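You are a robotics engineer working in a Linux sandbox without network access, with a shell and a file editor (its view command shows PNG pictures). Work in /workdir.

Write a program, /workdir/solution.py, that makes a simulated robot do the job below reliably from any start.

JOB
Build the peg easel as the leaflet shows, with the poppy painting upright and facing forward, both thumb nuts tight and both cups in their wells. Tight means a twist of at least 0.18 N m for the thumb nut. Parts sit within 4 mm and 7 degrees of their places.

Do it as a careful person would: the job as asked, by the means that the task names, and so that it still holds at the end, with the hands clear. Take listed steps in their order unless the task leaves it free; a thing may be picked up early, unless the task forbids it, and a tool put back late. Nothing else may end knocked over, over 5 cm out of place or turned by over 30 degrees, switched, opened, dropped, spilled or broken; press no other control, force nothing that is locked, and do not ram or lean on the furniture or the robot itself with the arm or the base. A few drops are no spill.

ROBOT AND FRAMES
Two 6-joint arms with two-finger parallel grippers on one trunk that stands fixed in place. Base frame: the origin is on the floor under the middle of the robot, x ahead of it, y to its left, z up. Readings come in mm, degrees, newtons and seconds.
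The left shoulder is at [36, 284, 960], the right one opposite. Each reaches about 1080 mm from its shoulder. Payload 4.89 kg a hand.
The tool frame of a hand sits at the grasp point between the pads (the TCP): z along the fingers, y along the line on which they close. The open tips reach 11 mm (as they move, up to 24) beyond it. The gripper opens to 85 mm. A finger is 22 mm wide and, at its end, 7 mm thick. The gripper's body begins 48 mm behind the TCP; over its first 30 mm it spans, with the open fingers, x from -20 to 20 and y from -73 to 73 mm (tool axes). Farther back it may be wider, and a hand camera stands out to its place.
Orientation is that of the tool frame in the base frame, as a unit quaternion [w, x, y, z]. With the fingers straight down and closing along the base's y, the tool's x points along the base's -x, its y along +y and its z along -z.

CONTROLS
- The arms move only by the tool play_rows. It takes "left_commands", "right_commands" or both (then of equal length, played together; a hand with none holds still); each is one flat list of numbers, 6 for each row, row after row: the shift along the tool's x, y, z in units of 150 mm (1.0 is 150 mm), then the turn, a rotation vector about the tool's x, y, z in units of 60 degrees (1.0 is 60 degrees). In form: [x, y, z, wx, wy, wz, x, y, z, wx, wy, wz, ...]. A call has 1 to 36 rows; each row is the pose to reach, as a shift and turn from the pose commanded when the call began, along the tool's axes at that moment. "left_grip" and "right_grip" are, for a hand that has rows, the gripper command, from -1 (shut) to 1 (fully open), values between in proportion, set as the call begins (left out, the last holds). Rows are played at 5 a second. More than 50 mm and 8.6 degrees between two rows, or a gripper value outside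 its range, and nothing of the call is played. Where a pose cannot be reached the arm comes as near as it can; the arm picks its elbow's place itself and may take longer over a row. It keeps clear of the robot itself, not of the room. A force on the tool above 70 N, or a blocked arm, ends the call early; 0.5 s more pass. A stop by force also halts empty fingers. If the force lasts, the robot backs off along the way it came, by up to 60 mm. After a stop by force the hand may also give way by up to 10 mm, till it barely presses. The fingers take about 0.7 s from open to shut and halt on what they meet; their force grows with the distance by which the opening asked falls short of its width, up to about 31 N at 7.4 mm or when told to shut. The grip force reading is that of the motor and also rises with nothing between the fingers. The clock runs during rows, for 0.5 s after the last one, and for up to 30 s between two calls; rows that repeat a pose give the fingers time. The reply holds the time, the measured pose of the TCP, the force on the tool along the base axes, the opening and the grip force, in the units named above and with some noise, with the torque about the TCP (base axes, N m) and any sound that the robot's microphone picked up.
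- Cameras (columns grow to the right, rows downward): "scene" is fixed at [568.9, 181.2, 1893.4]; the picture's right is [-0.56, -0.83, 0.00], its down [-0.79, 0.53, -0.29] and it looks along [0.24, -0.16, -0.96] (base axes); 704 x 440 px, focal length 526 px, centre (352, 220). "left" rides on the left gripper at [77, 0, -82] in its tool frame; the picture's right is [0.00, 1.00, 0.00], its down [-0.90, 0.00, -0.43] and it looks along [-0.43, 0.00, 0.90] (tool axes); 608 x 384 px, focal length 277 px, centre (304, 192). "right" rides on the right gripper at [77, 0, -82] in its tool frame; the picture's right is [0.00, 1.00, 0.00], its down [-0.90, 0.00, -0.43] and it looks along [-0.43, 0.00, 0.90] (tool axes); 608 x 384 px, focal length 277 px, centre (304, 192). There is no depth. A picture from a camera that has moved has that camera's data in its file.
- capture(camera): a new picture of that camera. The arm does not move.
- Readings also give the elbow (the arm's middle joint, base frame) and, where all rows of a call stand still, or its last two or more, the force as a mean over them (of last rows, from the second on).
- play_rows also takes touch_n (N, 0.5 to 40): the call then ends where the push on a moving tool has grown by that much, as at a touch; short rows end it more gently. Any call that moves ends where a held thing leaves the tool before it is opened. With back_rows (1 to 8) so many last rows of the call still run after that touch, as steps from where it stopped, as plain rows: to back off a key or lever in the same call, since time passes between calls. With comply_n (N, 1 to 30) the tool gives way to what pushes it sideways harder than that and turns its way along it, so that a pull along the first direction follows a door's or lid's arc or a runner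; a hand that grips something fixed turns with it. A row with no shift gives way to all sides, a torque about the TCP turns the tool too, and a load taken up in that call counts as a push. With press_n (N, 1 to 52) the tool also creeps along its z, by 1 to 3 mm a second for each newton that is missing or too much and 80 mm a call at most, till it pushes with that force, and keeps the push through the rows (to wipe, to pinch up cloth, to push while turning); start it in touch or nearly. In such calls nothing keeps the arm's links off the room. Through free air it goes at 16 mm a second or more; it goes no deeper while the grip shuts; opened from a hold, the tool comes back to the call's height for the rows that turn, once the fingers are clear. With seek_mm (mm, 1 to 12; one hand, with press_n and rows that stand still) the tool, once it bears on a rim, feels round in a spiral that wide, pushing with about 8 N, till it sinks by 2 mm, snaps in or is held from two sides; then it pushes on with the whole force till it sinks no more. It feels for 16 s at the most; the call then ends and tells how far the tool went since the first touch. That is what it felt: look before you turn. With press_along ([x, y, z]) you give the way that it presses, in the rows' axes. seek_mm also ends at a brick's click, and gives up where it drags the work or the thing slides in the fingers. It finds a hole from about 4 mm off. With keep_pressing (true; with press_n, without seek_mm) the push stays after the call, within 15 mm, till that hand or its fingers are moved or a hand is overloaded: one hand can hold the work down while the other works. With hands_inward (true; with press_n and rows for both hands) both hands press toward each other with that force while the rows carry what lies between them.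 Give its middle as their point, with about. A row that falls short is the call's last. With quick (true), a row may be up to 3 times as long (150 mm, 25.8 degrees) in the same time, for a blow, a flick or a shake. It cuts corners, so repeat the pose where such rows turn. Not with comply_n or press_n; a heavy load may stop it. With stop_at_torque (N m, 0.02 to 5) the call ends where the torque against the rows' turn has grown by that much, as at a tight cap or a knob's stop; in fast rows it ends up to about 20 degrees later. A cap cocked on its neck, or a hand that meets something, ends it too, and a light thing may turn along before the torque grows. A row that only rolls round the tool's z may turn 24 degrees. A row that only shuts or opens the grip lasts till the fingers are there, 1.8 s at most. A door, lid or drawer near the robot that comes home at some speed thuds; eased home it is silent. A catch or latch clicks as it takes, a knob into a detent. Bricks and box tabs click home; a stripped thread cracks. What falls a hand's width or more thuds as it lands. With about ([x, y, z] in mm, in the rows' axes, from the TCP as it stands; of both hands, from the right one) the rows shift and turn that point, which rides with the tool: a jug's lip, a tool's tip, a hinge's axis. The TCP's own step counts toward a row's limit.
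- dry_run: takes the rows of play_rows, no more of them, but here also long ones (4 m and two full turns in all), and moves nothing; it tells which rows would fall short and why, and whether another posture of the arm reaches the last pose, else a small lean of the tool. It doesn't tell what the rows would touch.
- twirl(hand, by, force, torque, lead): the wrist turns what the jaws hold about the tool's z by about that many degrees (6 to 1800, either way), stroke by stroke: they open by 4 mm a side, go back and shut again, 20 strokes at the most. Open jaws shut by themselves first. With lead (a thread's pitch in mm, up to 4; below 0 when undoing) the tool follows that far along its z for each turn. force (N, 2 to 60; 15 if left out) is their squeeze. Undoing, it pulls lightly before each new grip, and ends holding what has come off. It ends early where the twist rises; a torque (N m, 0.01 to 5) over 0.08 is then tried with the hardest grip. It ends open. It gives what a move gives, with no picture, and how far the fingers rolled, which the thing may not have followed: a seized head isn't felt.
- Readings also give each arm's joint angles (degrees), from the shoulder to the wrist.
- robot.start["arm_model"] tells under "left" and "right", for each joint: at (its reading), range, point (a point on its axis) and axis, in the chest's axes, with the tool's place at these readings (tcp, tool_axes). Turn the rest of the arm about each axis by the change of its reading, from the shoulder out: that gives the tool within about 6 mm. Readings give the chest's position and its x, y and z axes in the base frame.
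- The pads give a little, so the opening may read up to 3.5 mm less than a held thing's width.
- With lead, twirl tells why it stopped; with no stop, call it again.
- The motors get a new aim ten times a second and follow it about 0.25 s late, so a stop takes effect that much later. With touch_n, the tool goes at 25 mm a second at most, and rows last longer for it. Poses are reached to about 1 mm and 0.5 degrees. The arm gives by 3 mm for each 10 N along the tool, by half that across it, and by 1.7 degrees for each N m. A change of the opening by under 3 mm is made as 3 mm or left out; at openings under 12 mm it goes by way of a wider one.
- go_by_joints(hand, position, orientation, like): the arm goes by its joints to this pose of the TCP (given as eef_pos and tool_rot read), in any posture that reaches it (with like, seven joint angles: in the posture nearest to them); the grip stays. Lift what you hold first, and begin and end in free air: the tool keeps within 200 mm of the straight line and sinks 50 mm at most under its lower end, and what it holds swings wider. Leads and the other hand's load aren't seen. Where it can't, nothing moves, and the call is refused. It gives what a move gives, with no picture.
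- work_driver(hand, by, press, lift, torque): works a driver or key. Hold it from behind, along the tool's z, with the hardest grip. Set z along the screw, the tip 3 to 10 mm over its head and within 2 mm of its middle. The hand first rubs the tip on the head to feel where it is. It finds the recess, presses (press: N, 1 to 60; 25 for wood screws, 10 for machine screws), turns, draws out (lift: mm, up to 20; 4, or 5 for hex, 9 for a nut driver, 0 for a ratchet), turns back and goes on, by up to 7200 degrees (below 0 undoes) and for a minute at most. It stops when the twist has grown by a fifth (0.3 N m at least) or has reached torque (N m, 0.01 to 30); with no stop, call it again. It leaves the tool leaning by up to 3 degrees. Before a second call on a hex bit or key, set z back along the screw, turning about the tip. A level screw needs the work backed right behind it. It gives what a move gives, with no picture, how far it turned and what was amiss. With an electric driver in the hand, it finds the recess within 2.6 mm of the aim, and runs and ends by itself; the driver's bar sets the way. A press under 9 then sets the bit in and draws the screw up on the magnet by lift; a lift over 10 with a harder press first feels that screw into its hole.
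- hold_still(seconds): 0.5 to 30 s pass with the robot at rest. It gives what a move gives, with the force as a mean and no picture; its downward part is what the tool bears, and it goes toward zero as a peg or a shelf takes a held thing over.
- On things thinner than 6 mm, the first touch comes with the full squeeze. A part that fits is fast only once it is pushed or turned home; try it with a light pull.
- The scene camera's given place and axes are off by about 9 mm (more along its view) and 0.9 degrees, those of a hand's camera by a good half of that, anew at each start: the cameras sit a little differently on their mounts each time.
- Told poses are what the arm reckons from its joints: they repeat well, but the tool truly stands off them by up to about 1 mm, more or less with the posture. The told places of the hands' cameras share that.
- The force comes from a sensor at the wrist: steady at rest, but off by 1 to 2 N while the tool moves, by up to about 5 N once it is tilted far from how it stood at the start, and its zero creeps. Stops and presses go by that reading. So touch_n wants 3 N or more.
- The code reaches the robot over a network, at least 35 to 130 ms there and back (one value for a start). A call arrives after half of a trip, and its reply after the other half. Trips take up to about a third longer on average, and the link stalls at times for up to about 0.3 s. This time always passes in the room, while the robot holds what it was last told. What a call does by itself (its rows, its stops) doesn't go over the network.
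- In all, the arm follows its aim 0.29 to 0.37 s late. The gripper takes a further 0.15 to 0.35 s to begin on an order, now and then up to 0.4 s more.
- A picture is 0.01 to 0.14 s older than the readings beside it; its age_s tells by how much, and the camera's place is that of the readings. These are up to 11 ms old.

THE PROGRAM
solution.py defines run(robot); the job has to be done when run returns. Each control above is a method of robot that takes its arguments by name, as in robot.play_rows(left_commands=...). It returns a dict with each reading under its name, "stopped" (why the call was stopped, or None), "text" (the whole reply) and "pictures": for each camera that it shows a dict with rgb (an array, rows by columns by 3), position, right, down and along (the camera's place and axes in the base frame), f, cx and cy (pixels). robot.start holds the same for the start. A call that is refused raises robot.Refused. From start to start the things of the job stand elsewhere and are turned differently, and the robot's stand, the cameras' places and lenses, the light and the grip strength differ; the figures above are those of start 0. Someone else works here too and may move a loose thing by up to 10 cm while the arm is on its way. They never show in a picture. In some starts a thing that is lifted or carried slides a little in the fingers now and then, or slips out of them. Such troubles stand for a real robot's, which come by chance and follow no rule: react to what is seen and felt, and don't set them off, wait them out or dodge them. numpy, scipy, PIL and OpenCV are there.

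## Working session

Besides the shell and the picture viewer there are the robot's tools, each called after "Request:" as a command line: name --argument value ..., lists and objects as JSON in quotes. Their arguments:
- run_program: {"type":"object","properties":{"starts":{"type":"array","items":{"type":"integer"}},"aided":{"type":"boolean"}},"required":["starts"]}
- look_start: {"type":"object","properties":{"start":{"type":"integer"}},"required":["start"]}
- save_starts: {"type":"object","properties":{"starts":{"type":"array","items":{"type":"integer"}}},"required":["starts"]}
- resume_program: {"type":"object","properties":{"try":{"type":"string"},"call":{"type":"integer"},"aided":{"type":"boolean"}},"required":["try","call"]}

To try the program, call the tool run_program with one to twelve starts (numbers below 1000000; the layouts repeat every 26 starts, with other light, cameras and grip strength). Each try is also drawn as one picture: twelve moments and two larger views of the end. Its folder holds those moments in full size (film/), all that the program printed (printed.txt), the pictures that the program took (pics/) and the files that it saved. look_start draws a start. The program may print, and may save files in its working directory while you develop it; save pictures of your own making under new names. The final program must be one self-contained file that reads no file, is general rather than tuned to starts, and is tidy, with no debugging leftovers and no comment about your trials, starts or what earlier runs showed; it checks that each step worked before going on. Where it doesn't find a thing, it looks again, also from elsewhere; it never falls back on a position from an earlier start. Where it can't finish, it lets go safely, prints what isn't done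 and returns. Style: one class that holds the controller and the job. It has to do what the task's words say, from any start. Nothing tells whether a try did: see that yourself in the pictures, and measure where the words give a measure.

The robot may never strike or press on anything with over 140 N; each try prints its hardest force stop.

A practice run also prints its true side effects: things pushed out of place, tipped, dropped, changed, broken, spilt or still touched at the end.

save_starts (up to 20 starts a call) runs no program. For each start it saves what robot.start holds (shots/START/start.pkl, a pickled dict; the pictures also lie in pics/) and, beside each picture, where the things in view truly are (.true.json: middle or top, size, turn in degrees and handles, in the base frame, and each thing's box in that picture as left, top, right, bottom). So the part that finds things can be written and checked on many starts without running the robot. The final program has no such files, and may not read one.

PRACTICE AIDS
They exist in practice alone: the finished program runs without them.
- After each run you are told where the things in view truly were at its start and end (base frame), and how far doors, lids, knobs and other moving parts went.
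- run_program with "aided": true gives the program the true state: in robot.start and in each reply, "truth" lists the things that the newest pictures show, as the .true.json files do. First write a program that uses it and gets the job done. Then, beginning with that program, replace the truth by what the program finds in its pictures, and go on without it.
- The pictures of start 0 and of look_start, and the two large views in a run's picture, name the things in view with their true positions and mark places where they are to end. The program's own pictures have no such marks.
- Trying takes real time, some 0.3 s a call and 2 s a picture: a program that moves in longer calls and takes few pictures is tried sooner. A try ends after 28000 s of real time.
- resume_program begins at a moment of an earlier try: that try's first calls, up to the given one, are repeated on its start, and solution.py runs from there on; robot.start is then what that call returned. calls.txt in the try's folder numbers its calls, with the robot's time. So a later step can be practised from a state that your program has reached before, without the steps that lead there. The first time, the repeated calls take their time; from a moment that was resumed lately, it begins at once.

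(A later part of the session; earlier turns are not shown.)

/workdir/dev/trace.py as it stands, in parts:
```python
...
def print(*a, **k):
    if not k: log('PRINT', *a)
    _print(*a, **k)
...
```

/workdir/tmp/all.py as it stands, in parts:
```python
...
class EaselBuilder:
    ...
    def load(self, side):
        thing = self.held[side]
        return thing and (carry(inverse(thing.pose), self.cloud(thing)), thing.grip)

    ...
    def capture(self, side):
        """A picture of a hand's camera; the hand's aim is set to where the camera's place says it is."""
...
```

```bash
cd /workdir; cat dev/trace.py; echo ------; cat dev/tx.py; echo ------; cat dev/t1.py; echo ------; cat dev/build.sh; echo -----; cat dev/lib.py
```

```text
# ======== development tracer
import pickle, time, os, traceback
np.set_printoptions(precision=2, suppress=True, linewidth=200)
COUNT = [0, 0]
KEEP = []; T0 = time.time()
def log(*a):
    with open('log.txt', 'a') as f: print(f"[{COUNT[0]}]", *a, file=f)
_print = print
def print(*a, **k):
    if not k: log('PRINT', *a)
    _print(*a, **k)
_call = EaselBuilder.call
def call(self, control, **k):
    COUNT[0] += 1
    r = _call(self, control, **k)
    if control == 'capture': COUNT[1] += 1
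    extra = {a: (np.round(v, 2).tolist() if not isinstance(v, (str, bool)) else v) for a, v in k.items() if 'commands' not in a and a != 'camera'}
    side = 'left' if 'left_commands' in k or k.get('hand') == 'left' else 'right'
    sound = [l for l in r['text'].split('\n') if 'sound' in l.lower() or 'heard' in l.lower()]
    if control != 'capture' and control != 'hold_still' and (r.get('stopped') or sound or any('grip' not in a for a in extra) or extra.get(side + '_grip') == -1):
        log('   ', side[0], control if control != 'play_rows' else '', extra, 'pos', np.array(self.reading[side + '_eef_pos']), 'F', np.array(self.reading[side + '_force']), 'T', np.array(self.reading[side + '_torque']),
            'gap', self.reading[side + '_finger_gap'], (r.get('stopped') or '').replace('the force on the tool changed by as much as was asked','TOUCH').split('; the commanded')[0][:250], *sound, {a: v for a, v in r.items() if not a.startswith(('left_', 'right_', 'chest', 'pictures', 'truth', 'text', 'stopped', 'left j', 'right j')) and a != 't'} or '')
    return r
EaselBuilder.call = call
def wrap(name, before=None, after=None):
    f = getattr(EaselBuilder, name)
    def g(self, *a, **k):
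        if before: before(self, *a, **k)
        try: r = f(self, *a, **k)
        except Setback as e:
            if not getattr(e, 'told', 0): e.told = 1; log('SETBACK in', name, ':', e)
            raise
        except Exception as e:
            if not getattr(e, 'told', 0):
                import traceback; e.told = 1; log('SETBACK BUG in', name, ':', traceback.format_exc())
            raise
        if after: after(self, r, *a, **k)
        return r
    setattr(EaselBuilder, name, g)
def overlay(b, p, things, scale=2):
    o = cv2.resize(p.rgb, None, fx=scale, fy=scale, interpolation=cv2.INTER_CUBIC)
    for t in things:
        m = b.match(p, t, 2.5)
        if m:
            for u, n, f, w in zip(m.pixels, m.normals, m.offsets, m.weights):
                cv2.circle(o, tuple(np.int32((u - n * f + .5) * scale)), 1, (0, 0, 255) if abs(f) < 1 and w > .3 else (255, 0, 255), -1)
    return o
def snap(b, pics, things, tag):
    if pics: cv2.imwrite(f'o{COUNT[0]:04d}_{tag}.jpg', np.hstack([overlay(b, p, things) for p in pics[:3]])[..., ::-1], [1, 85])
def slim(pics): return [Record(**{**vars(p), 'layers': {}}) for p in pics]
def state(b): return {k: v for k, v in vars(b).items() if k != 'robot'}
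ALL_MODELS = [BASE, UPRIGHT, LEDGE, HOLDER, RAIL, PAINTING, PEG, NUT, CUP, BLOCK, BOARD, RACK]
class Pk(pickle.Pickler):
    def persistent_id(self, o): return next((m.name for m in ALL_MODELS if m is o), None)
class Un(pickle.Unpickler):
    def persistent_load(self, n): return next(m for m in ALL_MODELS if m.name == n)
def checkpoint(b, tag, extra=None):
    with open(f'c{COUNT[0]:04d}_{tag}.pkl', 'wb') as f: Pk(f).dump((state(b), COUNT[0], extra))
def restore(b, path):
    st, COUNT[0], extra = Un(open(path, 'rb')).load(); vars(b).update(st); return extra
def yaw_of(T): return np.degrees(np.arctan2(T[1, 0], T[0, 0]))
def told(b, t): return f"{t.model.name} {b.middle(t)} yaw {yaw_of(b.where(t)):.1f} tilt {angle(b.where(t)[:3, 2], UP):.1f}"
wrap('take_stock', after=lambda b, r: (log('stock', b.table, [untwist(b.mount[s]) for s in SIDES]), checkpoint(b, 'stock')))
wrap('inspect', after=lambda b, r, t, s: (log('inspect', s, told(b, t), 'like', round(b.likeness(r, t), 2), len(r)), snap(b, r, [t], 'inspect_' + t.model.name)))
wrap('find_again', before=lambda b, t: log('FIND AGAIN', told(b, t)), after=lambda b, r, t: log('  found', told(b, t)))
wrap('grasp', before=lambda b, t, p, pics: log('grasp', p.side, t.model.name, 'cost', round(p.cost, 1), 'open', p.opening, 'tip', carry(p.grasp.pose, [0, 0, tip(p.grasp.width)]), 'z', p.grasp.pose[:3, 2], 'x', p.grasp.pose[:3, 0], 'DETOUR' * hasattr(p, 'place')))
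_cap = EaselBuilder.capture
def capture(self, side):
    p = _cap(self, side); KEEP.append(p); del KEEP[:-4]; return p
EaselBuilder.capture = capture
G0 = {}
wrap('measure_grip', before=lambda b, s: G0.update(g=b.held[s].grip), after=lambda b, r, s: (log('  grip', 'like', round(r, 2), 'change', untwist(shift(z=-12) @ b.held[s].grip @ inverse(G0['g']) @ shift(z=12))), snap(b, KEEP[-1:], [b.held[s]], 'grip')))
def fe0(b, pics, part=None):
    G0.update(g=part and (part.grip if part.seat is None else part.seat), b=b.base.pose)
    if KEEP_FITS and (part or not any(b.held.values())): checkpoint(b, 'fit', (slim(pics), part))
def fe1(b, r, pics, part=None):
    if part is None and any(b.held.values()): return
    ups = [t for t in b.all_of(UPRIGHT) if t.seat is not None]; h = [part] if part else []
    ch = '' if not part else untwist(shift(z=-12) @ part.grip @ inverse(G0['g']) @ shift(z=12)) if part.seat is None else untwist(inverse(part.meant) @ part.seat)
    log('  fit base', untwist(inverse(G0['b']) @ b.base.pose), 'part', ch, 'like', np.array([[b.likeness([p], t) for p in pics] for t in [b.base] + h]).ravel(),
        'tops', *[(inverse(MAST)[:3, :3] @ (carry(t.seat, [0, 0, 240]) - carry(t.meant, [0, 0, 240]))).round(1) for t in ups])
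    snap(b, pics, b.family(b.base) + h, 'fit')
KEEP_FITS = False
wrap('fit_easel', fe0, fe1)
for n in ('travel', 'fetch', 'bring', 'move_base', 'align'): wrap(n)
def tr(b, *names):
    for t in b.reading.get('truth', []):
        if any(n in t['name'] for n in names) and 'board' not in t['name'] and 'leaflet' not in t['name']: log('    TRUE', t['name'], t['centre'], t['yaw'], t['tilt'], 'on mast', carry(inverse(b.base.pose @ MAST @ shift(z=-SOCKET_DEPTH)), t['centre']).round(1))

wrap('fit_grip', before=lambda b, s, P: G0.update(g2=b.held[s].grip), after=lambda b, r, s, P: len(P) > 1 and log('  grip2', 'like', round(r, 2), 'change', untwist(shift(z=-12) @ b.held[s].grip @ inverse(G0['g2']) @ shift(z=12))))
def pl1(b, r, side, poses, gap=None, **k):
    if not r and not k and apart(b.tool(side), b.aim[side])[0] > 3: log('  SHORT', side, b.aim[side][:3, 3], apart(b.tool(side), b.aim[side]), *[l for l in b.reading['text'].split('\n') if 'row ' in l])
wrap('play', after=pl1)

def al1(b, r, side, task):
    log('  aligned', untwist(inverse(b.base.pose @ b.seat_of(task, task.twin, task.tight + 4)) @ b.held[side].pose))
wrap('align', after=al1)
wrap('advance', after=lambda b, r, side, task, *a, **k: log('  left', round(b.height_left(side, task), 1)))
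wrap('enter', after=lambda b, r, side, task, feel: log('  entered', r, round(b.height_left(side, task), 1)))
def ex1(b, r, task):
    if r:
        h, m = b.offsets(task, b.where(task.part))
        log('EXAMINED', task.model.name, 'like', round(b.likeness(r, task.part), 2), 'height', round(h, 1), 'miss', length(m).round(1), 'lean', round(angle(task.part.seat[:3, 2], task.part.meant[:3, 2]), 1), 'HOME' if b.is_home(task) else 'not home'); snap(b, r, b.family(b.base), 'examine')
    else: log('EXAMINED', task.model.name, 'GONE'); snap(b, KEEP[-3:], b.family(b.base), 'examine')
    tr(b, task.model.name)
wrap('examine', after=ex1)
wrap('install', before=lambda b, task: (log('=== install', task.model.name, 't', b.reading['t'], 'real', round(time.time() - T0)), checkpoint(b, 'install')))
wrap('move_base', before=lambda b, goal: (log('=== move base'), checkpoint(b, 'move')))
wrap('make_room', before=lambda b: log('MAKE ROOM'))
wrap('recover', before=lambda b, task, keep: checkpoint(b, 'recover'))
for n in ('observe', 'put_away', 'lay_down', 'take_hold_again', 'tighten', 'check_hold'): wrap(n)

wrap('survey', before=lambda b, jitter: log('survey; known', [t.model.name for t in b.things]))
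wrap('review', before=lambda b: log('review'), after=lambda b, r: (log('reviewed', [t.done for t in b.tasks]), snap(b, KEEP[-2:], b.family(b.base), 'review')))
wrap('run', after=lambda b, r: log('END t', b.reading['t'], 'real', round(time.time() - T0), 'pics', COUNT[1]))
def pegs(b):
    M = inverse(b.base.pose @ MAST @ shift(z=-SOCKET_DEPTH))
    return [carry(M, t['centre']).round(1).tolist() for t in b.reading.get('truth', []) if t['name'] == 'easel peg']
def st1(b, r, side, goal, gap, sink=0, **k):
    T = np.array(b.reading[side + '_torque']) @ b.aim[side][:3, :3]
    if gap > 30: log('     back t', b.reading['t'], 'j', b.reading[side + '_joint angles'][6])
    else: log('     stroke t', b.reading['t'], 'j', b.reading[side + '_joint angles'][6], 'Tz', round(T[2], 3), 'other F', b.force(OTHER[side]))
wrap('stroke', after=st1)
wrap('choose_hands', after=lambda b, p, t, *a: log('  hands', p.side, p.end, round(p.cost, 1), t.model.name, p.grasp.pose[:3, 2], p.grasp.pose[:3, 0], 'grip', inverse(p.grip)[:3, 2], inverse(p.grip)[:3, 0]))
wrap('pull_home', before=lambda b, t, p, h: log('PULL')); wrap('push_home', before=lambda b, t: log('PUSH'))
wrap('tighten', after=lambda b, r, t, p: log('  tightened', t.fast, 't', b.reading['t']))
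wrap('capture', after=lambda b, r, s: b.tasks[3].done and pegs(b) and log('     pegs', b.reading['t'], pegs(b)))
wrap('choose_drag', after=lambda b, p, t: log('DRAG', told(b, t), p and (p.side, round(p.cost, 1), p.move, p.tool[:3, 2])))
def last_look(b, r, pics, thing, *a, **k):
    if sys._getframe(2).f_code.co_name == 'grasp': log('  last look', thing.model.name, np.array([b.likeness([p], thing) for p in pics]), 'points', round(b.agreement(pics[:1], thing)[1]))
import sys
wrap('settle', after=last_look)
LATEST = []
wrap('capture', after=lambda b, r, s: LATEST.append(b.reading.get('truth', [])) or LATEST.__delitem__(slice(0, -3)))
NAME_OF = {'base': 'easel base', 'upright': 'easel upright', 'ledge': 'canvas ledge', 'holder': 'top canvas holder', 'rail': 'head rail', 'painting': 'poppy field painting', 'peg': 'easel peg', 'nut': 'thumb nut', 'cup': 'dipper cup'}
def verdict(b, r):
    if not b.base: return
    log('OWN base', b.base.pose[:2, 3], round(yaw_of(b.base.pose), 1), 'fast', [t.fast for t in b.tasks[8:10]])
    T = list(b.robot.capture(camera='scene').get('truth', [])) + [t for L in LATEST[::-1] for t in L]
    if not T: return
    q = next(t for t in T if t['name'] == 'easel base'); B = shift(*q['centre'][:2], 740) @ turn('z', q['yaw']); out = []; ok = True
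    for task in b.tasks:
        P = B @ task.seat; c = carry(P, task.model.middle); C = [t for t in T if t['name'] == NAME_OF[task.model.name]]
        t = min(C, key=lambda t: length(c - t['centre']) // 15) if C else None
        if t is None or length(c - t['centre']) > 40: out.append(task.model.name + ' UNSEEN'); ok &= task.model is PEG; continue
        d, tilt = length(c - t['centre']), abs(t['tilt'] - angle(P[:3, 2], UP))
        yaw = 0 if task.model.round else abs((t['yaw'] - q['yaw'] + 180) % 360 - 180)
        if task.model is UPRIGHT or task.model is RAIL: yaw = min(yaw, 180 - yaw)
        good = d < 4 and tilt < 7 and yaw < 7; ok &= good
        out.append(f"{task.model.name[:3]} {d:.1f}" + ('' if good else f" BAD tilt {tilt:.0f} yaw {yaw:.0f}"))
    log('VERDICT', 'OK' if ok else 'FAILED', ' | '.join(out))
wrap('run', after=verdict)
wrap('push_aside', before=lambda b, t, a: log('NUDGE', round(a, 1)))
def sp0(b, task, pictures):
    log('  aside', round(carry(inverse(task.seat) @ task.part.seat, PAINTING.middle)[0], 1), bool(pictures)); tr(b, 'ledge', 'holder')
wrap('secure_painting', before=sp0)
------

def wake(robot, path):
    b = EaselBuilder(robot); reading = b.reading; restore(b, path); b.reading = reading; b.doubt = 0; [vars(t).setdefault('fell', any(t is l for l in b.lost)) for t in b.things]
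    b.aim = {s: b.tool(s) for s in SIDES}
    return b
def truths(b):
    T = {}
    for t in b.reading.get('truth', []): T.setdefault(t['name'], []).append(t)
    return T
def probe(b, side, tag=''):
    p = b.capture(side); b.fit_easel([p]) if 0 else 0
    T = truths(b); out = []
    M = inverse(b.base.pose @ MAST @ shift(z=-SOCKET_DEPTH))
    for n in ('easel peg', 'easel upright', 'canvas ledge', 'easel base', 'thumb nut'):
        for t in sorted(T.get(n, []), key=lambda t: t['centre'][1]):
            c = carry(M, t['centre'])
            if abs(c[0]) < 100: out.append(f"{n.split()[-1][:3]} {c.round(1)} {t['yaw']:.0f}/{t['tilt']}")
    log('PROBE', tag, ' | '.join(out)); return p
def prep():
    pass

def find_check(robot, tags=('install', 'recover', 'case', 'move')):
    import glob, re
    t, out = robot.start['t'], []
    for f in sorted(glob.glob('/workdir/runs/0[6-9]*/c0*.pkl') + glob.glob('/workdir/runs/[1-9]*/c*.pkl'), reverse=True):
        if f.split('_')[-1][:-4] not in tags: continue
        try: st = Un(open(f, 'rb')).load()[0] if abs(_time_of(f) - t) < 0.3 else None
        except Exception as e: st = None
        if st and all(length(np.subtract(st['reading'][s + '_eef_pos'], robot.start[s + '_eef_pos'])) < 1.5 for s in SIDES): return f
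    raise RuntimeError('no checkpoint')
_T = {}
def _time_of(f):
    d, n = os.path.dirname(f), int(os.path.basename(f)[1:].split('_')[0])
    if d not in _T: _T[d] = {int(l.split()[0]): float(l.split()[1]) for l in open(d + '/calls.txt') if l.split()[0].isdigit()}
    return _T[d].get(n, -99)
------

def run(robot):
    b = wake(robot, '/workdir/runs/081_start2068/c0360_recover.pkl')
    task = b.next_task()
    def step(task):
        if not G0.get('once'):
            G0['once'] = 1
            raise Setback('resumed')
        b.set_base(task); b.secure_parts()
    b.persist(step, task)
    log('DONE', told(b, b.base)); tr(b, 'base')
------
#!/bin/bash
# build.sh [dev files...] : joins src pieces into solution.py
cd /workdir; cat src/*.py "$@" > solution.py; python3 -m py_compile solution.py && wc -l solution.py
-----
import pickle,sys,types,time,glob; sys.path.insert(0,'/workdir'); sys.path.insert(0,'/workdir/dev')
open('/workdir/tmp/all.py','w').write(''.join(open(f).read() for f in sorted(glob.glob('/workdir/src/*.py'))))
exec(compile(''.join(open(f).read() for f in sorted(glob.glob('/workdir/src/*.py'))),'/workdir/tmp/all.py','exec'),globals())
from mont import mont,save
from truth import truth
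np.set_printoptions(precision=2,suppress=True,linewidth=170)
def builder(s): return EaselBuilder(types.SimpleNamespace(start=pickle.load(open(f'/workdir/shots/{s%26}/start.pkl','rb'))))
def draw(b,p,things,scale=2):
    o=cv2.resize(p.rgb,None,fx=scale,fy=scale,interpolation=cv2.INTER_CUBIC)
    for t in things:
        m=b.match(p,t,2.5)
        if m:
            for u,n,f,w in zip(m.pixels,m.normals,m.offsets,m.weights):
                cv2.circle(o,tuple(np.int32((u-n*f+.5)*scale)),1,(0,0,255) if abs(f)<1 and w>.3 else (255,0,0),-1)
    return o
def yaw_of(T): return np.degrees(np.arctan2(T[1,0],T[0,0]))
NAMES={'base':'easel base','upright':'easel upright','ledge':'canvas ledge','holder':'top canvas holder','rail':'head rail','painting':'poppy field painting','peg':'easel peg','nut':'thumb nut','cup':'dipper cup'}
MODELS={m.name:m for m in (BASE,UPRIGHT,LEDGE,HOLDER,RAIL,PAINTING,PEG,NUT,CUP,BLOCK,BOARD,RACK)}
def err(s,t):
    c=carry(t.pose,t.model.middle); T=[q for q in truth(s%26) if q['name']==NAMES.get(t.model.name) or (t.model is BOARD and 'board' in q['name'])]
    if not T: return f'{c}'
    q=min(T,key=lambda q:length(c-q['centre']))
    return f"{c-q['centre']} yaw {yaw_of(t.pose):.1f}/{q['yaw']} tilt {angle(t.pose[:3,2],UP):.0f}/{q['tilt']}"
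def crop(b,p,t,size=200,dots=True,centre=None,radius=None):
    pose=b.pose_in(p,t); c=carry(pose,t.model.middle) if centre is None else centre
    u,d=project(p,b.lens(p),c); r=(radius or t.model.radius*1.35)*p.f/max(d,1); k=size/(2*r)
    if d<30 or not(0<u[0]<608 and 0<u[1]<384): return None
    M=np.array([[k,0,size/2-k*u[0]],[0,k,size/2-k*u[1]]]); o=cv2.warpAffine(p.rgb,M,(size,size),flags=cv2.INTER_CUBIC)
    m=b.match(p,t,2.5) if dots else None
    if m:
        for q,n,f,w in zip(m.pixels,m.normals,m.offsets,m.weights):
            cv2.circle(o,tuple(np.int32(np.round(M@np.r_[q-n*f,1]))),1,(0,0,255) if abs(f)<1 and w>.3 else (255,0,255),-1)
    return o
def world(s):
    b=builder(s); b.mount,T=pickle.load(open(f'/workdir/tmp/w{s}.pkl','rb')); b.things=[b.new_thing(MODELS[n],p) for n,p in T]; b.base=b.things[0]; return b
class Un(pickle.Unpickler):
    def persistent_load(self, n): return MODELS[n]
def load(path):
    import solution
    st,n,extra=Un(open(path,'rb')).load(); b=builder(0); vars(b).update(st); return b,extra
def why(b,side,poses,gap,without=()):
    j,sp=b.solve_joints(side,poses); best=(99,)
    if sp.min()<3: return f'reach {sp.round()} {j[np.argmin(sp)].round()}'
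    for k,pose in enumerate(poses):
        balls=b.body(side,pose,gap); balls[:,3]+=4*(balls[:,3]>12)
        h=(balls[:,2]-740-balls[:,3])*6; i=np.argmin(h)
        if h[i]<best[0]: best=(round(h[i],1),'table',k,carry(inverse(pose),balls[i,:3]).round(),balls[i,3])
        for t in b.things:
            if any(t is w for w in without): continue
            for place,half,r in t.model.solids:
                d=(distances(balls[:,:3],b.where(t)@place,half,r)-balls[:,3])*(6 if t.model is BOARD else 1); i=np.argmin(d)
                if d[i]<best[0]: best=(round(d[i],1),t.model.name,k,carry(inverse(pose),balls[i,:3]).round(),balls[i,3])
    return best
import json
def pics_of(b,run,upto,first=1):
    out=[]
    for f in sorted(glob.glob(f'/workdir/runs/{run}/pics/*.png')):
        n,side=f.split('/')[-1][:-4].split('_')
        if side=='scene' or not first<=int(n)<=upto: continue
        s=json.load(open(f[:-4]+'.json')); told=frame(s['position'],s['along'],s['down']); o=OTHER[side]
        out.append(Record(side=side,rgb=cv2.imread(f)[...,::-1].copy(),f=s['f'],gap=85,layers={},centre=np.array([s['cx'],s['cy']])-.5,told=told,error=EYE,tools={side:told@inverse(LENS),o:b.rest_pose(o)},other=b.body(o,b.rest_pose(o),85),n=int(n)))
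    return out
_load=load
def load(path):
    b,e=_load(path); vars(b).setdefault('berth',0); return b,e
_load2=load
def load(path):
    b,e=_load2(path); vars(b).setdefault('gains',{s:np.ones(3) for s in SIDES}); return b,e
_load3=load
def load(path):
    b,e=_load3(path)
    for t in b.things: vars(t).setdefault('tries',0); vars(t).setdefault('fell',False)
    return b,e
_load4=load
def load(path):
    b,e=_load4(path); vars(b).setdefault('secured_at',EYE); return b,e
```

```bash
cd /workdir; sed -n 2040,2250p solution.py
```

```text
            aside = shift(*carry(across @ turn("z", 137.5 * k), [0.45 * np.sqrt(k), 0, 0]))
            self.play(side, [aside @ self.approach(task, task.twin, thing.grip, task.tight + h) for h in (8, 8, 5, 3)])
            self.line(side, aside @ self.approach(task, task.twin, thing.grip, bottom), step=1.5, touch_n=4)
            self.check_hold(side)
            if self.height_left(side, task) < task.tight - 4:
                return True
        return False

    def enter(self, side, task, feel):
        """Gets a lined-up part past its mouth, pressing or feeling round if it catches; tells whether it is in."""
        if task.model is NUT or task.model is CUP:
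            return self.dab(side, task)
        inside = task.tight - 3.5
        self.advance(side, task, inside - 3, 5, step=1.5)
        self.observe(side)
        if self.height_left(side, task) > inside and task.model is not PEG:
            self.press(side, task, 8, **({"seek_mm": 3} if feel else {}))
            self.observe(side)
        return self.is_inside(side, task)

    def slide_home(self, side, task):
        """Moves a part that is past its mouth on to its seat."""
        thing = self.held[side]
        short = self.stop_short(task, thing.grip, thing.width)
        for attempt in range(4 * (self.height_left(side, task) > short + 1.5)):
            if task.model is PEG:
                self.advance(side, task, short or -1, 4)
                self.observe(side)
            else:
                self.advance(side, task, short - 3, 6 + 5 * attempt)
            if self.height_left(side, task) < short + 2:
                return
            if task.model is not PEG:
                self.press(side, task, 9 + 4 * attempt, comply_n=2)
                self.observe(side)
                if self.skew(side, task) > 12:
                    raise Setback(f"the {thing.model.name} is caught at one end")
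                if self.height_left(side, task) < short + 2:
                    return

    def book(self, task, thing, height):
        """Books a part as mounted, height mm short of its seat."""
        thing.meant, thing.seat = task.seat @ task.twin, self.seat_of(task, task.twin, height)
        task.part = thing

    def bring(self, task):
        """Fetches a part, unless a hand holds it already, and carries it to its place; gives the hand.

        The ledge arrives higher up, as it may droop in the fingers on the way, and the painting clear of the uprights.
        """
        side = next((s for s in SIDES if self.held[s]), None) or self.fetch(task)
        thing = self.held[side]
        for brush in (0, 1.5):
            cost, twin = self.seat_option(side, thing, task, thing.grip, thing.width, brush)
            if cost < np.inf:
                break
        else:
            raise Setback(f"the {thing.model.name} sits badly in the fingers")
        task.twin = twin
        high, low = (self.approach(task, twin, thing.grip, task.entry + extra) for extra in (55, 20))
        is_high = task.model is LEDGE and self.strain(side, [high, low], thing.width, [thing]) < np.inf
        ahead = -8 * (task.model is PAINTING) * (self.base.pose @ MAST)[:3, 1]
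        self.travel(side, shift(*ahead) @ (high if is_high else low))
        self.measure_grip(side)
        if is_high:
            self.line(side, self.approach(task, twin, thing.grip, task.entry + 20), step=12)
        return side

    def take_hold_again(self, task, pictures):
        """Grasps a part that sits on the easel but is not home; gives the hand."""
        thing, plans = task.part, []
        for side, grasp, twin in product(SIDES, thing.model.grasps, thing.model.twins):
            grip = inverse(grasp.pose)
            cost = self.seat_option(side, thing, task, grip, grasp.width, twins=[twin])[0]
            if cost < np.inf:
                pose, opening = self.where(thing) @ inverse(task.twin) @ twin, grasp.width + 10
                path = [pose @ grasp.pose @ shift(z=-back) for back in (0, 30, 60)]
                cost += grasp.cost + self.stop_short(task, grip, grasp.width)
                cost += min(self.strain(side, path, opening, [thing], 1.5), 30)
                plans.append(Record(cost=cost, side=side, twin=twin, grasp=grasp, opening=opening, pose=pose))
        if not plans:
            raise Setback(f"no grasp can reach the {thing.model.name} on the easel")
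        plan = min(plans, key=lambda option: option.cost)
        thing.seat, task.twin = thing.seat @ inverse(task.twin) @ plan.twin, plan.twin
        thing.meant = task.seat @ plan.twin
        self.grasp(thing, plan, pictures)
        task.part = None
        self.watch(plan.side, task)
        self.observe(plan.side)
        return plan.side

    def push_home(self, task):
        """Taps a peg that sits in its hole the rest of the way with the shut fingers; one long push would wedge it."""
        thing = task.part
        height = self.offsets(task, self.where(thing))[0]
        pushes = [pinch([0, 0, PEG_HEAD], tilt, 0)[0] for tilt in (0, 15)] + pinch([-6, 0, PEG_HEAD + 11], 90, 0)
        grips = [inverse(push.pose) for push in pushes]
        plans = [(*self.seat_option(side, thing, task, grip, 0), side, grip) for side in SIDES for grip in grips]
        cost, twin, side, grip = min(plans, key=lambda plan: plan[0] - 4 * plan[3][2, 2] ** 2)
        if cost == np.inf:
            raise Setback("no hand can reach the peg on the easel")
        before = self.approach(task, twin, grip, task.entry + 15)
        self.travel(side, before, gap=0)
        if not self.line(side, self.approach(task, twin, grip, height + 3), step=5, touch_n=4):
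            self.play(side, [self.approach(task, twin, grip, h + back)
                             for h in np.arange(height - 2, -3.5, -2) for back in (0, 0, 0, 4, 4, 4)])
        self.line(side, before, step=12)
        thing.seat = self.seat_of(task, task.twin)

    def push_aside(self, task, aside):
        """Pushes the painting, which stands aside mm off the middle of the ledge, back by its edge."""
        end, seat, plans = np.sign(aside), self.base.pose @ task.seat, []
        for side, tilt in product(SIDES, (45, 53, 61)):
            for push in pinch([end * (89.5 + 11 * np.cos(np.radians(tilt))), 0, 32], end * tilt, 0):
                path = [seat @ shift(off) @ push.pose for off in (aside + 45 * end, aside + 6 * end, 0)]
                plans.append((self.strain(side, path, 0, [task.part]) - tilt / 12, side, path))
        cost, side, path = min(plans, key=lambda plan: plan[0])
        if cost == np.inf:
            raise Setback("no hand can reach the edge of the painting")
        self.travel(side, path[0], gap=0)
        if not self.line(side, path[1], step=8, touch_n=4):
            self.line(side, path[2], step=1, touch_n=4)
        self.line(side, path[0], step=12)
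        task.part.seat = task.seat

    def fit_seat(self, task, pictures):
        """Fits how a part sits on the easel, trying all places at which it may have stuck; tells its likeness."""
        thing = task.part
        self.find_easel(pictures)
        self.fit_easel(pictures, thing)
        starts = [self.seat_of(task, task.twin, height) for height in (0, 4, 8, 13, task.tight, task.entry)]
        starts += [starts[0] @ shift(aside) for aside in range(-66, 67, 12) if thing.model is PAINTING]
        starts += [starts[0] @ shift(z=9) @ spin(axis) @ shift(z=-4) for axis in ring(10, 8)[0] if thing.model is CUP]
        if thing.model is PEG:
            spread, tries = [0.5, 0.5, 3, 1, 1, 1], []
        else:
            spread, tries = [2, 2, 3, 2, 2, 2], [(self.likeness(pictures, thing), 0, thing.seat)]
        for thing.seat in starts:
            self.fit(pictures, [self.freedom(thing, spread)], (4, 3, 2, 1.5), slack=5)
            tries.append((self.likeness(pictures, thing), len(tries), thing.seat))
        likeness, _, thing.seat = max(tries)
        if thing.model.round:
            thing.seat = frame(thing.seat[:3, 3], thing.seat[:3, 2], thing.meant[:3, 1])
        return likeness

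    def examine(self, task):
        """Looks at a part on the easel and fits how it sits; gives the pictures, or None if it is gone."""
        thing, pictures = task.part, []
        pose, start = self.where(thing), thing.seat
        points = carry(pose, thing.model.cloud[::2])
        points = points[self.room_for_eyes(points, thing)]
        slants = LEVEL if task.model is PEG and self.yaw > 0 else (35, 55, 70)
        for side in sorted(SIDES, key=lambda s: -SIDES[s] * (pose[1, 3] - self.base.pose[1, 3] + 1)):
            pictures += self.look_at(side, points, 180 + 0.7 * thing.model.radius, 2, slants, thing)
            if pictures and self.fit_seat(task, pictures) > 0.85 * thing.model.enough:
                if self.agreement(pictures, self.base)[0] > 0.55:
                    return pictures
            thing.seat = start
        self.check_easel(pictures)
        return None

    def room_for_eyes(self, points, thing):
        """Which points of a mounted part lie outside the other parts."""
        return np.min([distances(points, self.where(t) @ place, half, is_rod) for t in self.family(self.base)
                       if t is not thing for place, half, is_rod in t.model.solids], axis=0) > 0.5

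    def is_home(self, task):
        thing = task.part
        height, misses = self.offsets(task, self.where(thing))
        in_line = length(misses).max() < (4 if task.hosts else 2.6) and angle(thing.seat[:3, 2], thing.meant[:3, 2]) < 6
        return -4 < height < 2.4 and in_line and (task.fast or task.model is not NUT)

    def install(self, task):
        """Mounts one part and makes sure that it sits."""
        for _ in range(6):
            if task.part:
                pictures = self.examine(task)
                task.unseen = 0 if pictures else task.unseen + 1
                if task.unseen == 2:
                    self.lose(task.part)
                    task.part, task.unseen = None, 0
                if not pictures:
                    raise Setback(f"the {task.model.name} is not seen on the easel")
                if self.is_home(task):
                    return
                if task.model is PEG:
                    self.push_home(task)
                    continue
                if task.model is NUT and self.offsets(task, self.where(task.part))[0] < THREAD_LENGTH + 3:
                    self.tighten(task, pictures)
                    continue
                side = self.take_hold_again(task, pictures)
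            else:
                side = self.bring(task)
            thing = self.held[side]
            for attempt in range(4):
                if self.is_inside(side, task) and length(self.offsets(task, thing.pose)[1]).max() < 2.6:
                    break
                if attempt == 3:
                    raise Setback(f"the {thing.model.name} does not go in")
                self.withdraw(side, task)
                self.align(side, task)
                if self.enter(side, task, feel=attempt > 0):
                    break
            self.slide_home(side, task)
            self.book(task, thing, max(self.height_left(side, task), 0))
            self.draw_back(side, thing.width + 10)
        raise Setback(f"the {task.model.name} does not go home")

    # ------------------------------------------------------------ work with both hands
```

```bash
cd /workdir; sed -n 2368,2577p solution.py
```

```text
    # ------------------------------------------------------------ the job

    def task(self, model, seat, entry, tight=None, play=0.4, mouths=((0, 0, 0),), hosts=(), way=-MAST[:3, 2],
             slants=STEEP):
        """A part's seat on the base and how it gets there.

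        The part goes along way; entry and tight tell how far before the seat it first meets the easel and where its
        mouths (points of the part) have to be right within play. hosts are the sides of the uprights that take it.
        """
        return Record(model=model, seat=seat, entry=entry, tight=tight or entry, play=play, hosts=hosts, way=way,
                      mouths=np.array(mouths, float), slants=slants, depths=(2, 16) if slants is LEVEL else (2,),
                      yaw=-90 if model is UPRIGHT or model is PEG else 90, twin=EYE,
                      part=None, unseen=0, checks=0, crept=False, fast=False, done=False)

    def leaflet(self):
        """The tasks in the order of the leaflet."""
        feet, both = MAST @ shift(z=-SOCKET_DEPTH), (-1, 1)

        def pair(y, z):
            return [(-60, y, z), (60, y, z)]

        return ([self.task(UPRIGHT, feet @ shift(-60 * sign), SOCKET_DEPTH) for sign in both]
                + [self.task(PEG, feet @ shift(-60 * sign, -8, 56) @ turn("x", 90), 26, mouths=[(0, 0, -26)],
                             hosts=[-sign], way=MAST[:3, 1]) for sign in both]
                + [self.task(LEDGE, feet @ shift(0, -11, 63.5), 206.5, 176.5, 0.5, pair(11, 0), both, slants=LEVEL),
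                   self.task(PAINTING, feet @ shift(0, -17, 83.5), 15, 10, 0.7, pair(0, 0)),
                   self.task(HOLDER, feet @ shift(0, -11, 204.5), 65.5, 26.5, 0.6, pair(11, 9), both, slants=LEVEL),
                   self.task(RAIL, feet @ shift(z=240), 30, 30, 0.6, pair(0, 0), both, slants=LEVEL)]
                + [self.task(NUT, feet @ shift(60 * sign, 0, 256), 14, hosts=[sign], slants=LEVEL) for sign in both]
                + [self.task(CUP, shift(45 * sign, -78.5, 20), 10, way=-UP) for sign in both])

    def stand(self, task):
        """Where the base is worked on: between the boards, near the table's edge and away from the next long part.

        With its front away from the robot, it is turned a little so that the nearer arm gets round to the wells.
        """
        x = np.clip(EASY_REACH, self.table.near + 118, self.table.near + 148)
        y = np.mean([board.pose[1, 3] for board in self.all_of(BOARD)])
        yaw = task.yaw + 1.5 * np.degrees(np.arctan2(y, x)) * (task.yaw > 0)
        aside = 25 * np.sign(y - self.middle(self.all_of(UPRIGHT if task.yaw < 0 else LEDGE)[0])[1])
        places = []
        for ahead, left in product(np.arange(0, max(FULL_REACH - x, 1), 10), range(-40, 41, 4)):
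            pose = shift(x + ahead, y + left, self.table.height) @ turn("z", yaw)
            room = self.room_among(self.base_at(pose), self.family(self.base), 10)
            places.append((2 * ahead + abs(left - aside) - 20 * room + 40 * self.shake(), len(places), pose))
        return min(places)[2]

    def let_go(self, task, keep):
        """Frees the hands, unless keep lets one hold on to its part."""
        for side in SIDES:
            thing, self.aim[side] = self.held[side], self.tool(side)
            if not thing:
                continue
            if thing is self.base:
                flat = frame(np.r_[thing.pose[:2, 3], self.table.height], UP, thing.pose[:3, 1] * [1, 1, 0])
                if self.still_holds(side):
                    self.set_down(side, flat)
                else:
                    self.lost.append(thing)
                    self.draw_back(side, thing.width + 12)
                    self.rise(side)
                thing.pose = flat
            elif self.still_holds(side):
                self.withdraw(side, task)
                if not keep:
                    self.put_away(side)
            else:
                height, misses = self.offsets(task, thing.pose)
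                above, aside = (130, 70) if thing.model is PAINTING else (30, 8)
                if height < task.entry + above and length(misses).max() < aside:
                    self.book(task, thing, 0.0)
                else:
                    self.lose(thing)
                self.draw_back(side, thing.width + 12)

    def recover(self, task, keep):
        """After a setback: frees the hands and looks where things are."""
        self.let_go(task, keep)
        for side in SIDES:
            if not self.held[side]:
                self.park(side)
        if not any(thing is self.base for thing in self.lost):
            self.inspect(self.base, self.free_hand(self.base))
        while self.lost:
            self.find_again(self.lost[-1])
            self.lost.pop()

    def review(self):
        """Looks the easel over, and takes up again the tasks whose parts are no longer in place."""
        clamped = any(task.fast for task in self.tasks)
        tasks = [t for t in self.tasks if t.done and t.model is not PEG and not (t.model is RAIL and clamped)]
        if not tasks:
            return
        points = self.cloud(self.base)[::6]
        pictures = [picture for side in SIDES for picture in self.look_at(side, points, 340, 1, (35, 50))]
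        self.find_easel(pictures)
        for task in tasks:
            thing = task.part
            shown = max((self.in_sight(picture, self.cloud(thing), thing).mean() for picture in pictures), default=0)
            if shown > 0.5 and self.likeness(pictures, thing) < 0.6 * thing.model.enough:
                task.done = bool(self.examine(task)) and self.is_home(task)

    def doubt_parts(self):
        for task in self.tasks:
            task.checks = 4 * (task.done and (task.model is PEG or task.model is PAINTING))

    def secure_peg(self, task, pictures):
        covered = self.all_of(LEDGE)[0].seat is not None
        height = self.offsets(task, self.where(task.part))[0]
        task.crept = not pictures or height > 3.5
        if not pictures or not task.checks or not 1.5 < height < (6 if covered else task.entry):
            task.checks, task.done = 0, covered or not task.crept
        elif covered:
            self.pull_home(task, pictures, height)
        else:
            self.push_home(task)

    def secure_painting(self, task, pictures):
        aside = carry(inverse(task.seat) @ task.part.seat, PAINTING.middle)[0]
        task.crept = not pictures or abs(aside) > 3.5
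        if pictures and task.checks and abs(aside) > 2:
            self.push_aside(task, aside)
        else:
            task.checks = 0

    def secure_parts(self):
        """Sets pegs and painting right again where moving the base or turning a nut has shifted them."""
        if any(self.held.values()):
            return
        distance, turned = apart(self.base.pose, self.secured_at)
        if distance > 7 or turned > 3:
            self.doubt_parts()
        self.secured_at = self.base.pose
        for task in self.tasks:
            secure = self.secure_peg if task.model is PEG else self.secure_painting
            while task.checks:
                task.checks -= 1
                secure(task, self.examine(task))

    def do(self, task):
        """Sets the base right for a task and mounts its part, unless an earlier task turns out to need doing again."""
        if task.yaw != self.yaw or apart(self.base.pose, self.site)[0] > 35:
            self.set_base(task)
        self.secure_parts()
        if self.next_task() is task:
            self.install(task)
            task.done, task.crept = True, False
            if task.model is NUT:
                self.doubt_parts()

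    def set_base(self, task):
        """Brings the base to its stand, laying aside what is in its way."""
        self.let_go(task, keep=False)
        self.yaw, self.secured_at = None, EYE
        for _ in range(4):
            self.site = self.stand(task)
            if self.move_base(self.site):
                self.site, self.yaw = self.base.pose, task.yaw
                return self.review()
            self.make_room()
        raise Setback("the base cannot be carried to its place")

    def next_task(self):
        """The first task that is open, unless other kinds of parts have been built over its place."""
        tasks = list(dropwhile(lambda task: task.done, self.tasks))
        return tasks[0] if tasks and all(t.model is tasks[0].model for t in tasks if t.done) else None

    def persist(self, step, task):
        """Does a step, and does it again after each setback."""
        self.berth = 0
        for attempt in range(8):
            try:
                self.doubt = min(max(attempt - 1, 0), 3)
                if attempt:
                    self.recover(task, keep=attempt % 2)
                return step(task)
            except TROUBLES as trouble:
                print(f"Setback: {trouble}.")
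        raise Setback("too many setbacks")

    def finish(self, _):
        self.secure_parts()
        self.review()

    def build(self):
        self.take_stock()
        for _ in range(2 * len(self.tasks)):
            task = self.next_task()
            if task is None:
                break
            self.persist(self.do, task)
            if all(task.done for task in self.tasks):
                self.persist(self.finish, task)

    def clear_hands(self):
        self.park_other("left")
        self.park_other("right")

    def run(self):
        for step in (self.build, lambda: self.let_go(self.next_task(), keep=False), self.clear_hands):
            try:
                step()
            except TROUBLES as trouble:
                print(f"Cannot go on: {trouble}.")
        undone = [task.model.name for task in self.tasks if task.crept or not task.done]
        print("Not done: " + ", ".join(undone) if undone else "The easel is built.")


def run(robot):
    EaselBuilder(robot).run()
```

```bash
cd /workdir; python - <<'E'
import glob,json
for f in sorted(glob.glob('runs/084_start5030/pics/*.json')):
    n=int(f.split('/')[-1].split('_')[0])
    if 195<=n<=262:
        s=json.load(open(f)); print(f.split('/')[-1], [round(v) for v in s['position']], [round(v,2) for v in s['along']], {k:v for k,v in s.items() if k not in('position','along','down','right','f','cx','cy')})
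E
grep -c capture runs/084_start5030/calls.txt; head -12 runs/084_start5030/calls.txt; ls runs/084_start5030/pics | head -20; grep -l "leant" runs/*/printed.txt runs/*/log.txt 2>/dev/null | head -30
```

```text
195_right.json [960, -355, 907] [-0.48, 0.82, -0.31] {'age_s': 0.022}
197_left.json [770, -89, 961] [0.84, -0.05, -0.54] {'age_s': 0.041}
198_right.json [960, -355, 907] [-0.48, 0.82, -0.31] {'age_s': 0.042}
201_left.json [769, -89, 961] [0.84, -0.05, -0.54] {'age_s': 0.046}
202_right.json [960, -355, 907] [-0.48, 0.82, -0.31] {'age_s': 0.044}
205_left.json [773, -89, 974] [0.84, -0.05, -0.54] {'age_s': 0.045}
206_right.json [960, -355, 908] [-0.48, 0.82, -0.31] {'age_s': 0.023}
213_left.json [771, -89, 966] [0.84, -0.06, -0.54] {'age_s': 0.025}
214_right.json [705, -248, 916] [0.67, 0.56, -0.5] {'age_s': 0.036}
217_left.json [771, -89, 966] [0.84, -0.06, -0.54] {'age_s': 0.031}
218_right.json [705, -248, 916] [0.67, 0.56, -0.5] {'age_s': 0.042}
220_left.json [770, -88, 961] [0.84, -0.06, -0.54] {'age_s': 0.027}
221_right.json [705, -248, 916] [0.67, 0.56, -0.5] {'age_s': 0.018}
224_left.json [765, -94, 951] [0.85, -0.02, -0.53] {'age_s': 0.02}
225_right.json [705, -248, 916] [0.67, 0.56, -0.5] {'age_s': 0.031}
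229_left.json [762, -93, 945] [0.86, -0.02, -0.52] {'age_s': 0.042}
230_right.json [705, -248, 916] [0.67, 0.56, -0.5] {'age_s': 0.043}
239_right.json [709, -240, 999] [0.44, 0.36, -0.82] {'age_s': 0.016}
242_right.json [770, -31, 997] [0.1, -0.57, -0.82] {'age_s': 0.031}
247_left.json [811, 143, 1074] [0.17, -0.93, -0.34] {'age_s': 0.038}
249_left.json [918, 41, 1188] [-0.29, -0.5, -0.82] {'age_s': 0.041}
251_left.json [986, 283, 914] [-0.44, -0.37, -0.82] {'age_s': 0.036}
254_left.json [846, 176, 914] [0.53, 0.2, -0.82] {'age_s': 0.025}
258_left.json [961, 134, 913] [-0.29, 0.49, -0.82] {'age_s': 0.034}
262_left.json [761, 267, 846] [0.83, -0.25, -0.49] {'age_s': 0.017}
321
1 2.5 s play_rows
2 5.7 s play_rows
3 5.7 s capture
4 9.2 s play_rows
5 9.3 s capture
6 11.6 s play_rows
7 11.6 s capture
8 15.2 s play_rows
9 15.2 s capture
10 19.4 s play_rows
11 20.3 s play_rows
12 20.3 s capture
000_left.json
000_left.png
000_right.json
000_right.png
000_scene.json
000_scene.png
004_left.json
004_left.png
006_left.json
006_left.png
009_left.json
009_left.png
011_left.json
011_left.png
015_left.json
015_left.png
017_left.json
017_left.png
021_right.json
021_right.png
runs/036_start60/printed.txt
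runs/084_start5030/printed.txt
runs/028_start15/log.txt
runs/029_start15/log.txt
runs/035_start45/log.txt
runs/036_start60/log.txt
```

```bash
cd /workdir; cat > solution.py <<'E'
def run(robot):
    print(robot.start["text"])
    for k, v in robot.start.items():
        if k not in ("text", "pictures", "arm_model", "truth"):
            print(k, v)
    for c in ("scene", "right", "left"):
        robot.capture(camera=c)
E
```

```text
(no output)
```

Request:
resume_program --try "084_start5030" --call 203

```text
start 5030: the program ran to its end; ended at 376 s after 3 calls; force stops 0; side effects: none; picture: runs/085_start5030/film.png
truly, at the start (base frame, mm): easel base middle [876.0, -131.0, 770.0], turned 9.0 degrees; easel upright middle [926.0, 102.0, 754.0], turned -87.0 degrees; easel peg middle [920.0, 219.0, 754.0], turned -106.0 degrees; dipper cup middle [815.0, 162.0, 761.0], turned -87.0 degrees; easel upright middle [929.0, 46.0, 754.0], turned -87.0 degrees; easel peg middle [780.0, 203.0, 754.0], turned 103.0 degrees; dipper cup middle [784.0, -401.0, 761.0], turned 95.0 degrees; canvas ledge middle [920.0, -313.0, 760.0], turned 1.0 degrees; poppy field painting middle [924.0, -497.0, 811.0], turned -179.0 degrees; top canvas holder middle [920.0, -397.0, 757.0], turned -1.0 degrees; head rail middle [960.0, 164.0, 754.0], turned 3.0 degrees; thumb nut middle [797.0, 261.0, 753.0], turned 3.0 degrees; thumb nut middle [927.0, 279.0, 750.0], turned 69.0 degrees; upright parts board middle [921.0, 142.0, 758.0], turned -87.0 degrees
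truly, at the end (base frame, mm): easel base middle [821.0, -158.0, 770.0], turned -91.0 degrees; easel upright middle [856.0, -218.0, 892.0], turned -91.0 degrees; easel peg middle [920.0, 220.0, 754.0], turned -106.0 degrees; dipper cup middle [815.0, 162.0, 761.0], turned -87.0 degrees; easel upright middle [858.0, -99.0, 892.0], turned -91.0 degrees; easel peg middle [780.0, 205.0, 754.0], turned 103.0 degrees; canvas ledge middle [920.0, -313.0, 760.0], turned 1.0 degrees; poppy field painting middle [924.0, -497.0, 811.0], turned -179.0 degrees; top canvas holder middle [920.0, -397.0, 757.0], turned -1.0 degrees; head rail middle [960.0, 164.0, 754.0], turned 3.0 degrees; thumb nut middle [797.0, 261.0, 753.0], turned 3.0 degrees; thumb nut middle [927.0, 279.0, 750.0], turned 69.0 degrees; ledge parts board middle [922.0, -402.0, 753.0], turned -89.0 degrees; upright parts board middle [921.0, 142.0, 758.0], turned -87.0 degrees
t: 376.2
left_eef_pos: [749.3, 348.3, 1027.4]
left_tool_rot: [0.187, 0.532, 0.787, 0.249]
left_force: [0.5, -0.5, -0.1]
left_torque: [0.1, 0.07, 0.06]
left_finger_gap: 30.1
left_gripper_force: 0.0
left_joint angles: [-1.6, 18.0, 0.0, 102.6, 155.5, 100.3, -72.9]
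left_elbow: [191.0, 416.9, 1364.1]
right_eef_pos: [798.3, -214.7, 862.7]
right_tool_rot: [0.034, 0.257, 0.81, 0.526]
right_force: [-0.4, 0.8, -0.6]
right_torque: [0.06, -0.03, -0.09]
right_finger_gap: 85.0
right_gripper_force: 0.0
right_joint angles: [-11.4, 47.2, 0.0, 95.1, 161.2, 28.1, 35.2]
right_elbow: [367.3, -475.0, 1249.0]
left joints allow a turn about the tool's z of: [100.0, -240.0]
chest position: [-0.1, -0.2, 959.9]
chest axes: [[1.0, 0.0001, 0.0001], [-0.0001, 1.0, 0.0], [-0.0001, 0.0, 1.0]]
hardest press of base, trunk or arm so far: 46 N
stopped None
t 376.2
left_eef_pos [749.3, 348.3, 1027.4]
left_tool_rot [0.187, 0.532, 0.787, 0.249]
left_force [0.5, -0.5, -0.1]
left_torque [0.1, 0.07, 0.06]
left_finger_gap 30.1
left_gripper_force 0.0
left_joint angles [-1.6, 18.0, 0.0, 102.6, 155.5, 100.3, -72.9]
left_elbow [191.0, 416.9, 1364.1]
right_eef_pos [798.3, -214.7, 862.7]
right_tool_rot [0.034, 0.257, 0.81, 0.526]
right_force [-0.4, 0.8, -0.6]
right_torque [0.06, -0.03, -0.09]
right_finger_gap 85.0
right_gripper_force 0.0
right_joint angles [-11.4, 47.2, 0.0, 95.1, 161.2, 28.1, 35.2]
right_elbow [367.3, -475.0, 1249.0]
left joints allow a turn about the tool's z of [100.0, -240.0]
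chest position [-0.1, -0.2, 959.9]
chest axes [[1.0, 0.0001, 0.0001], [-0.0001, 1.0, 0.0], [-0.0001, 0.0, 1.0]]
hardest press of base, trunk or arm so far 46 N
```

```bash
cd /workdir; cp solution.py tmp/probe.py; cp tmp/clean_084.py solution.py
```

```text
(no output)
```

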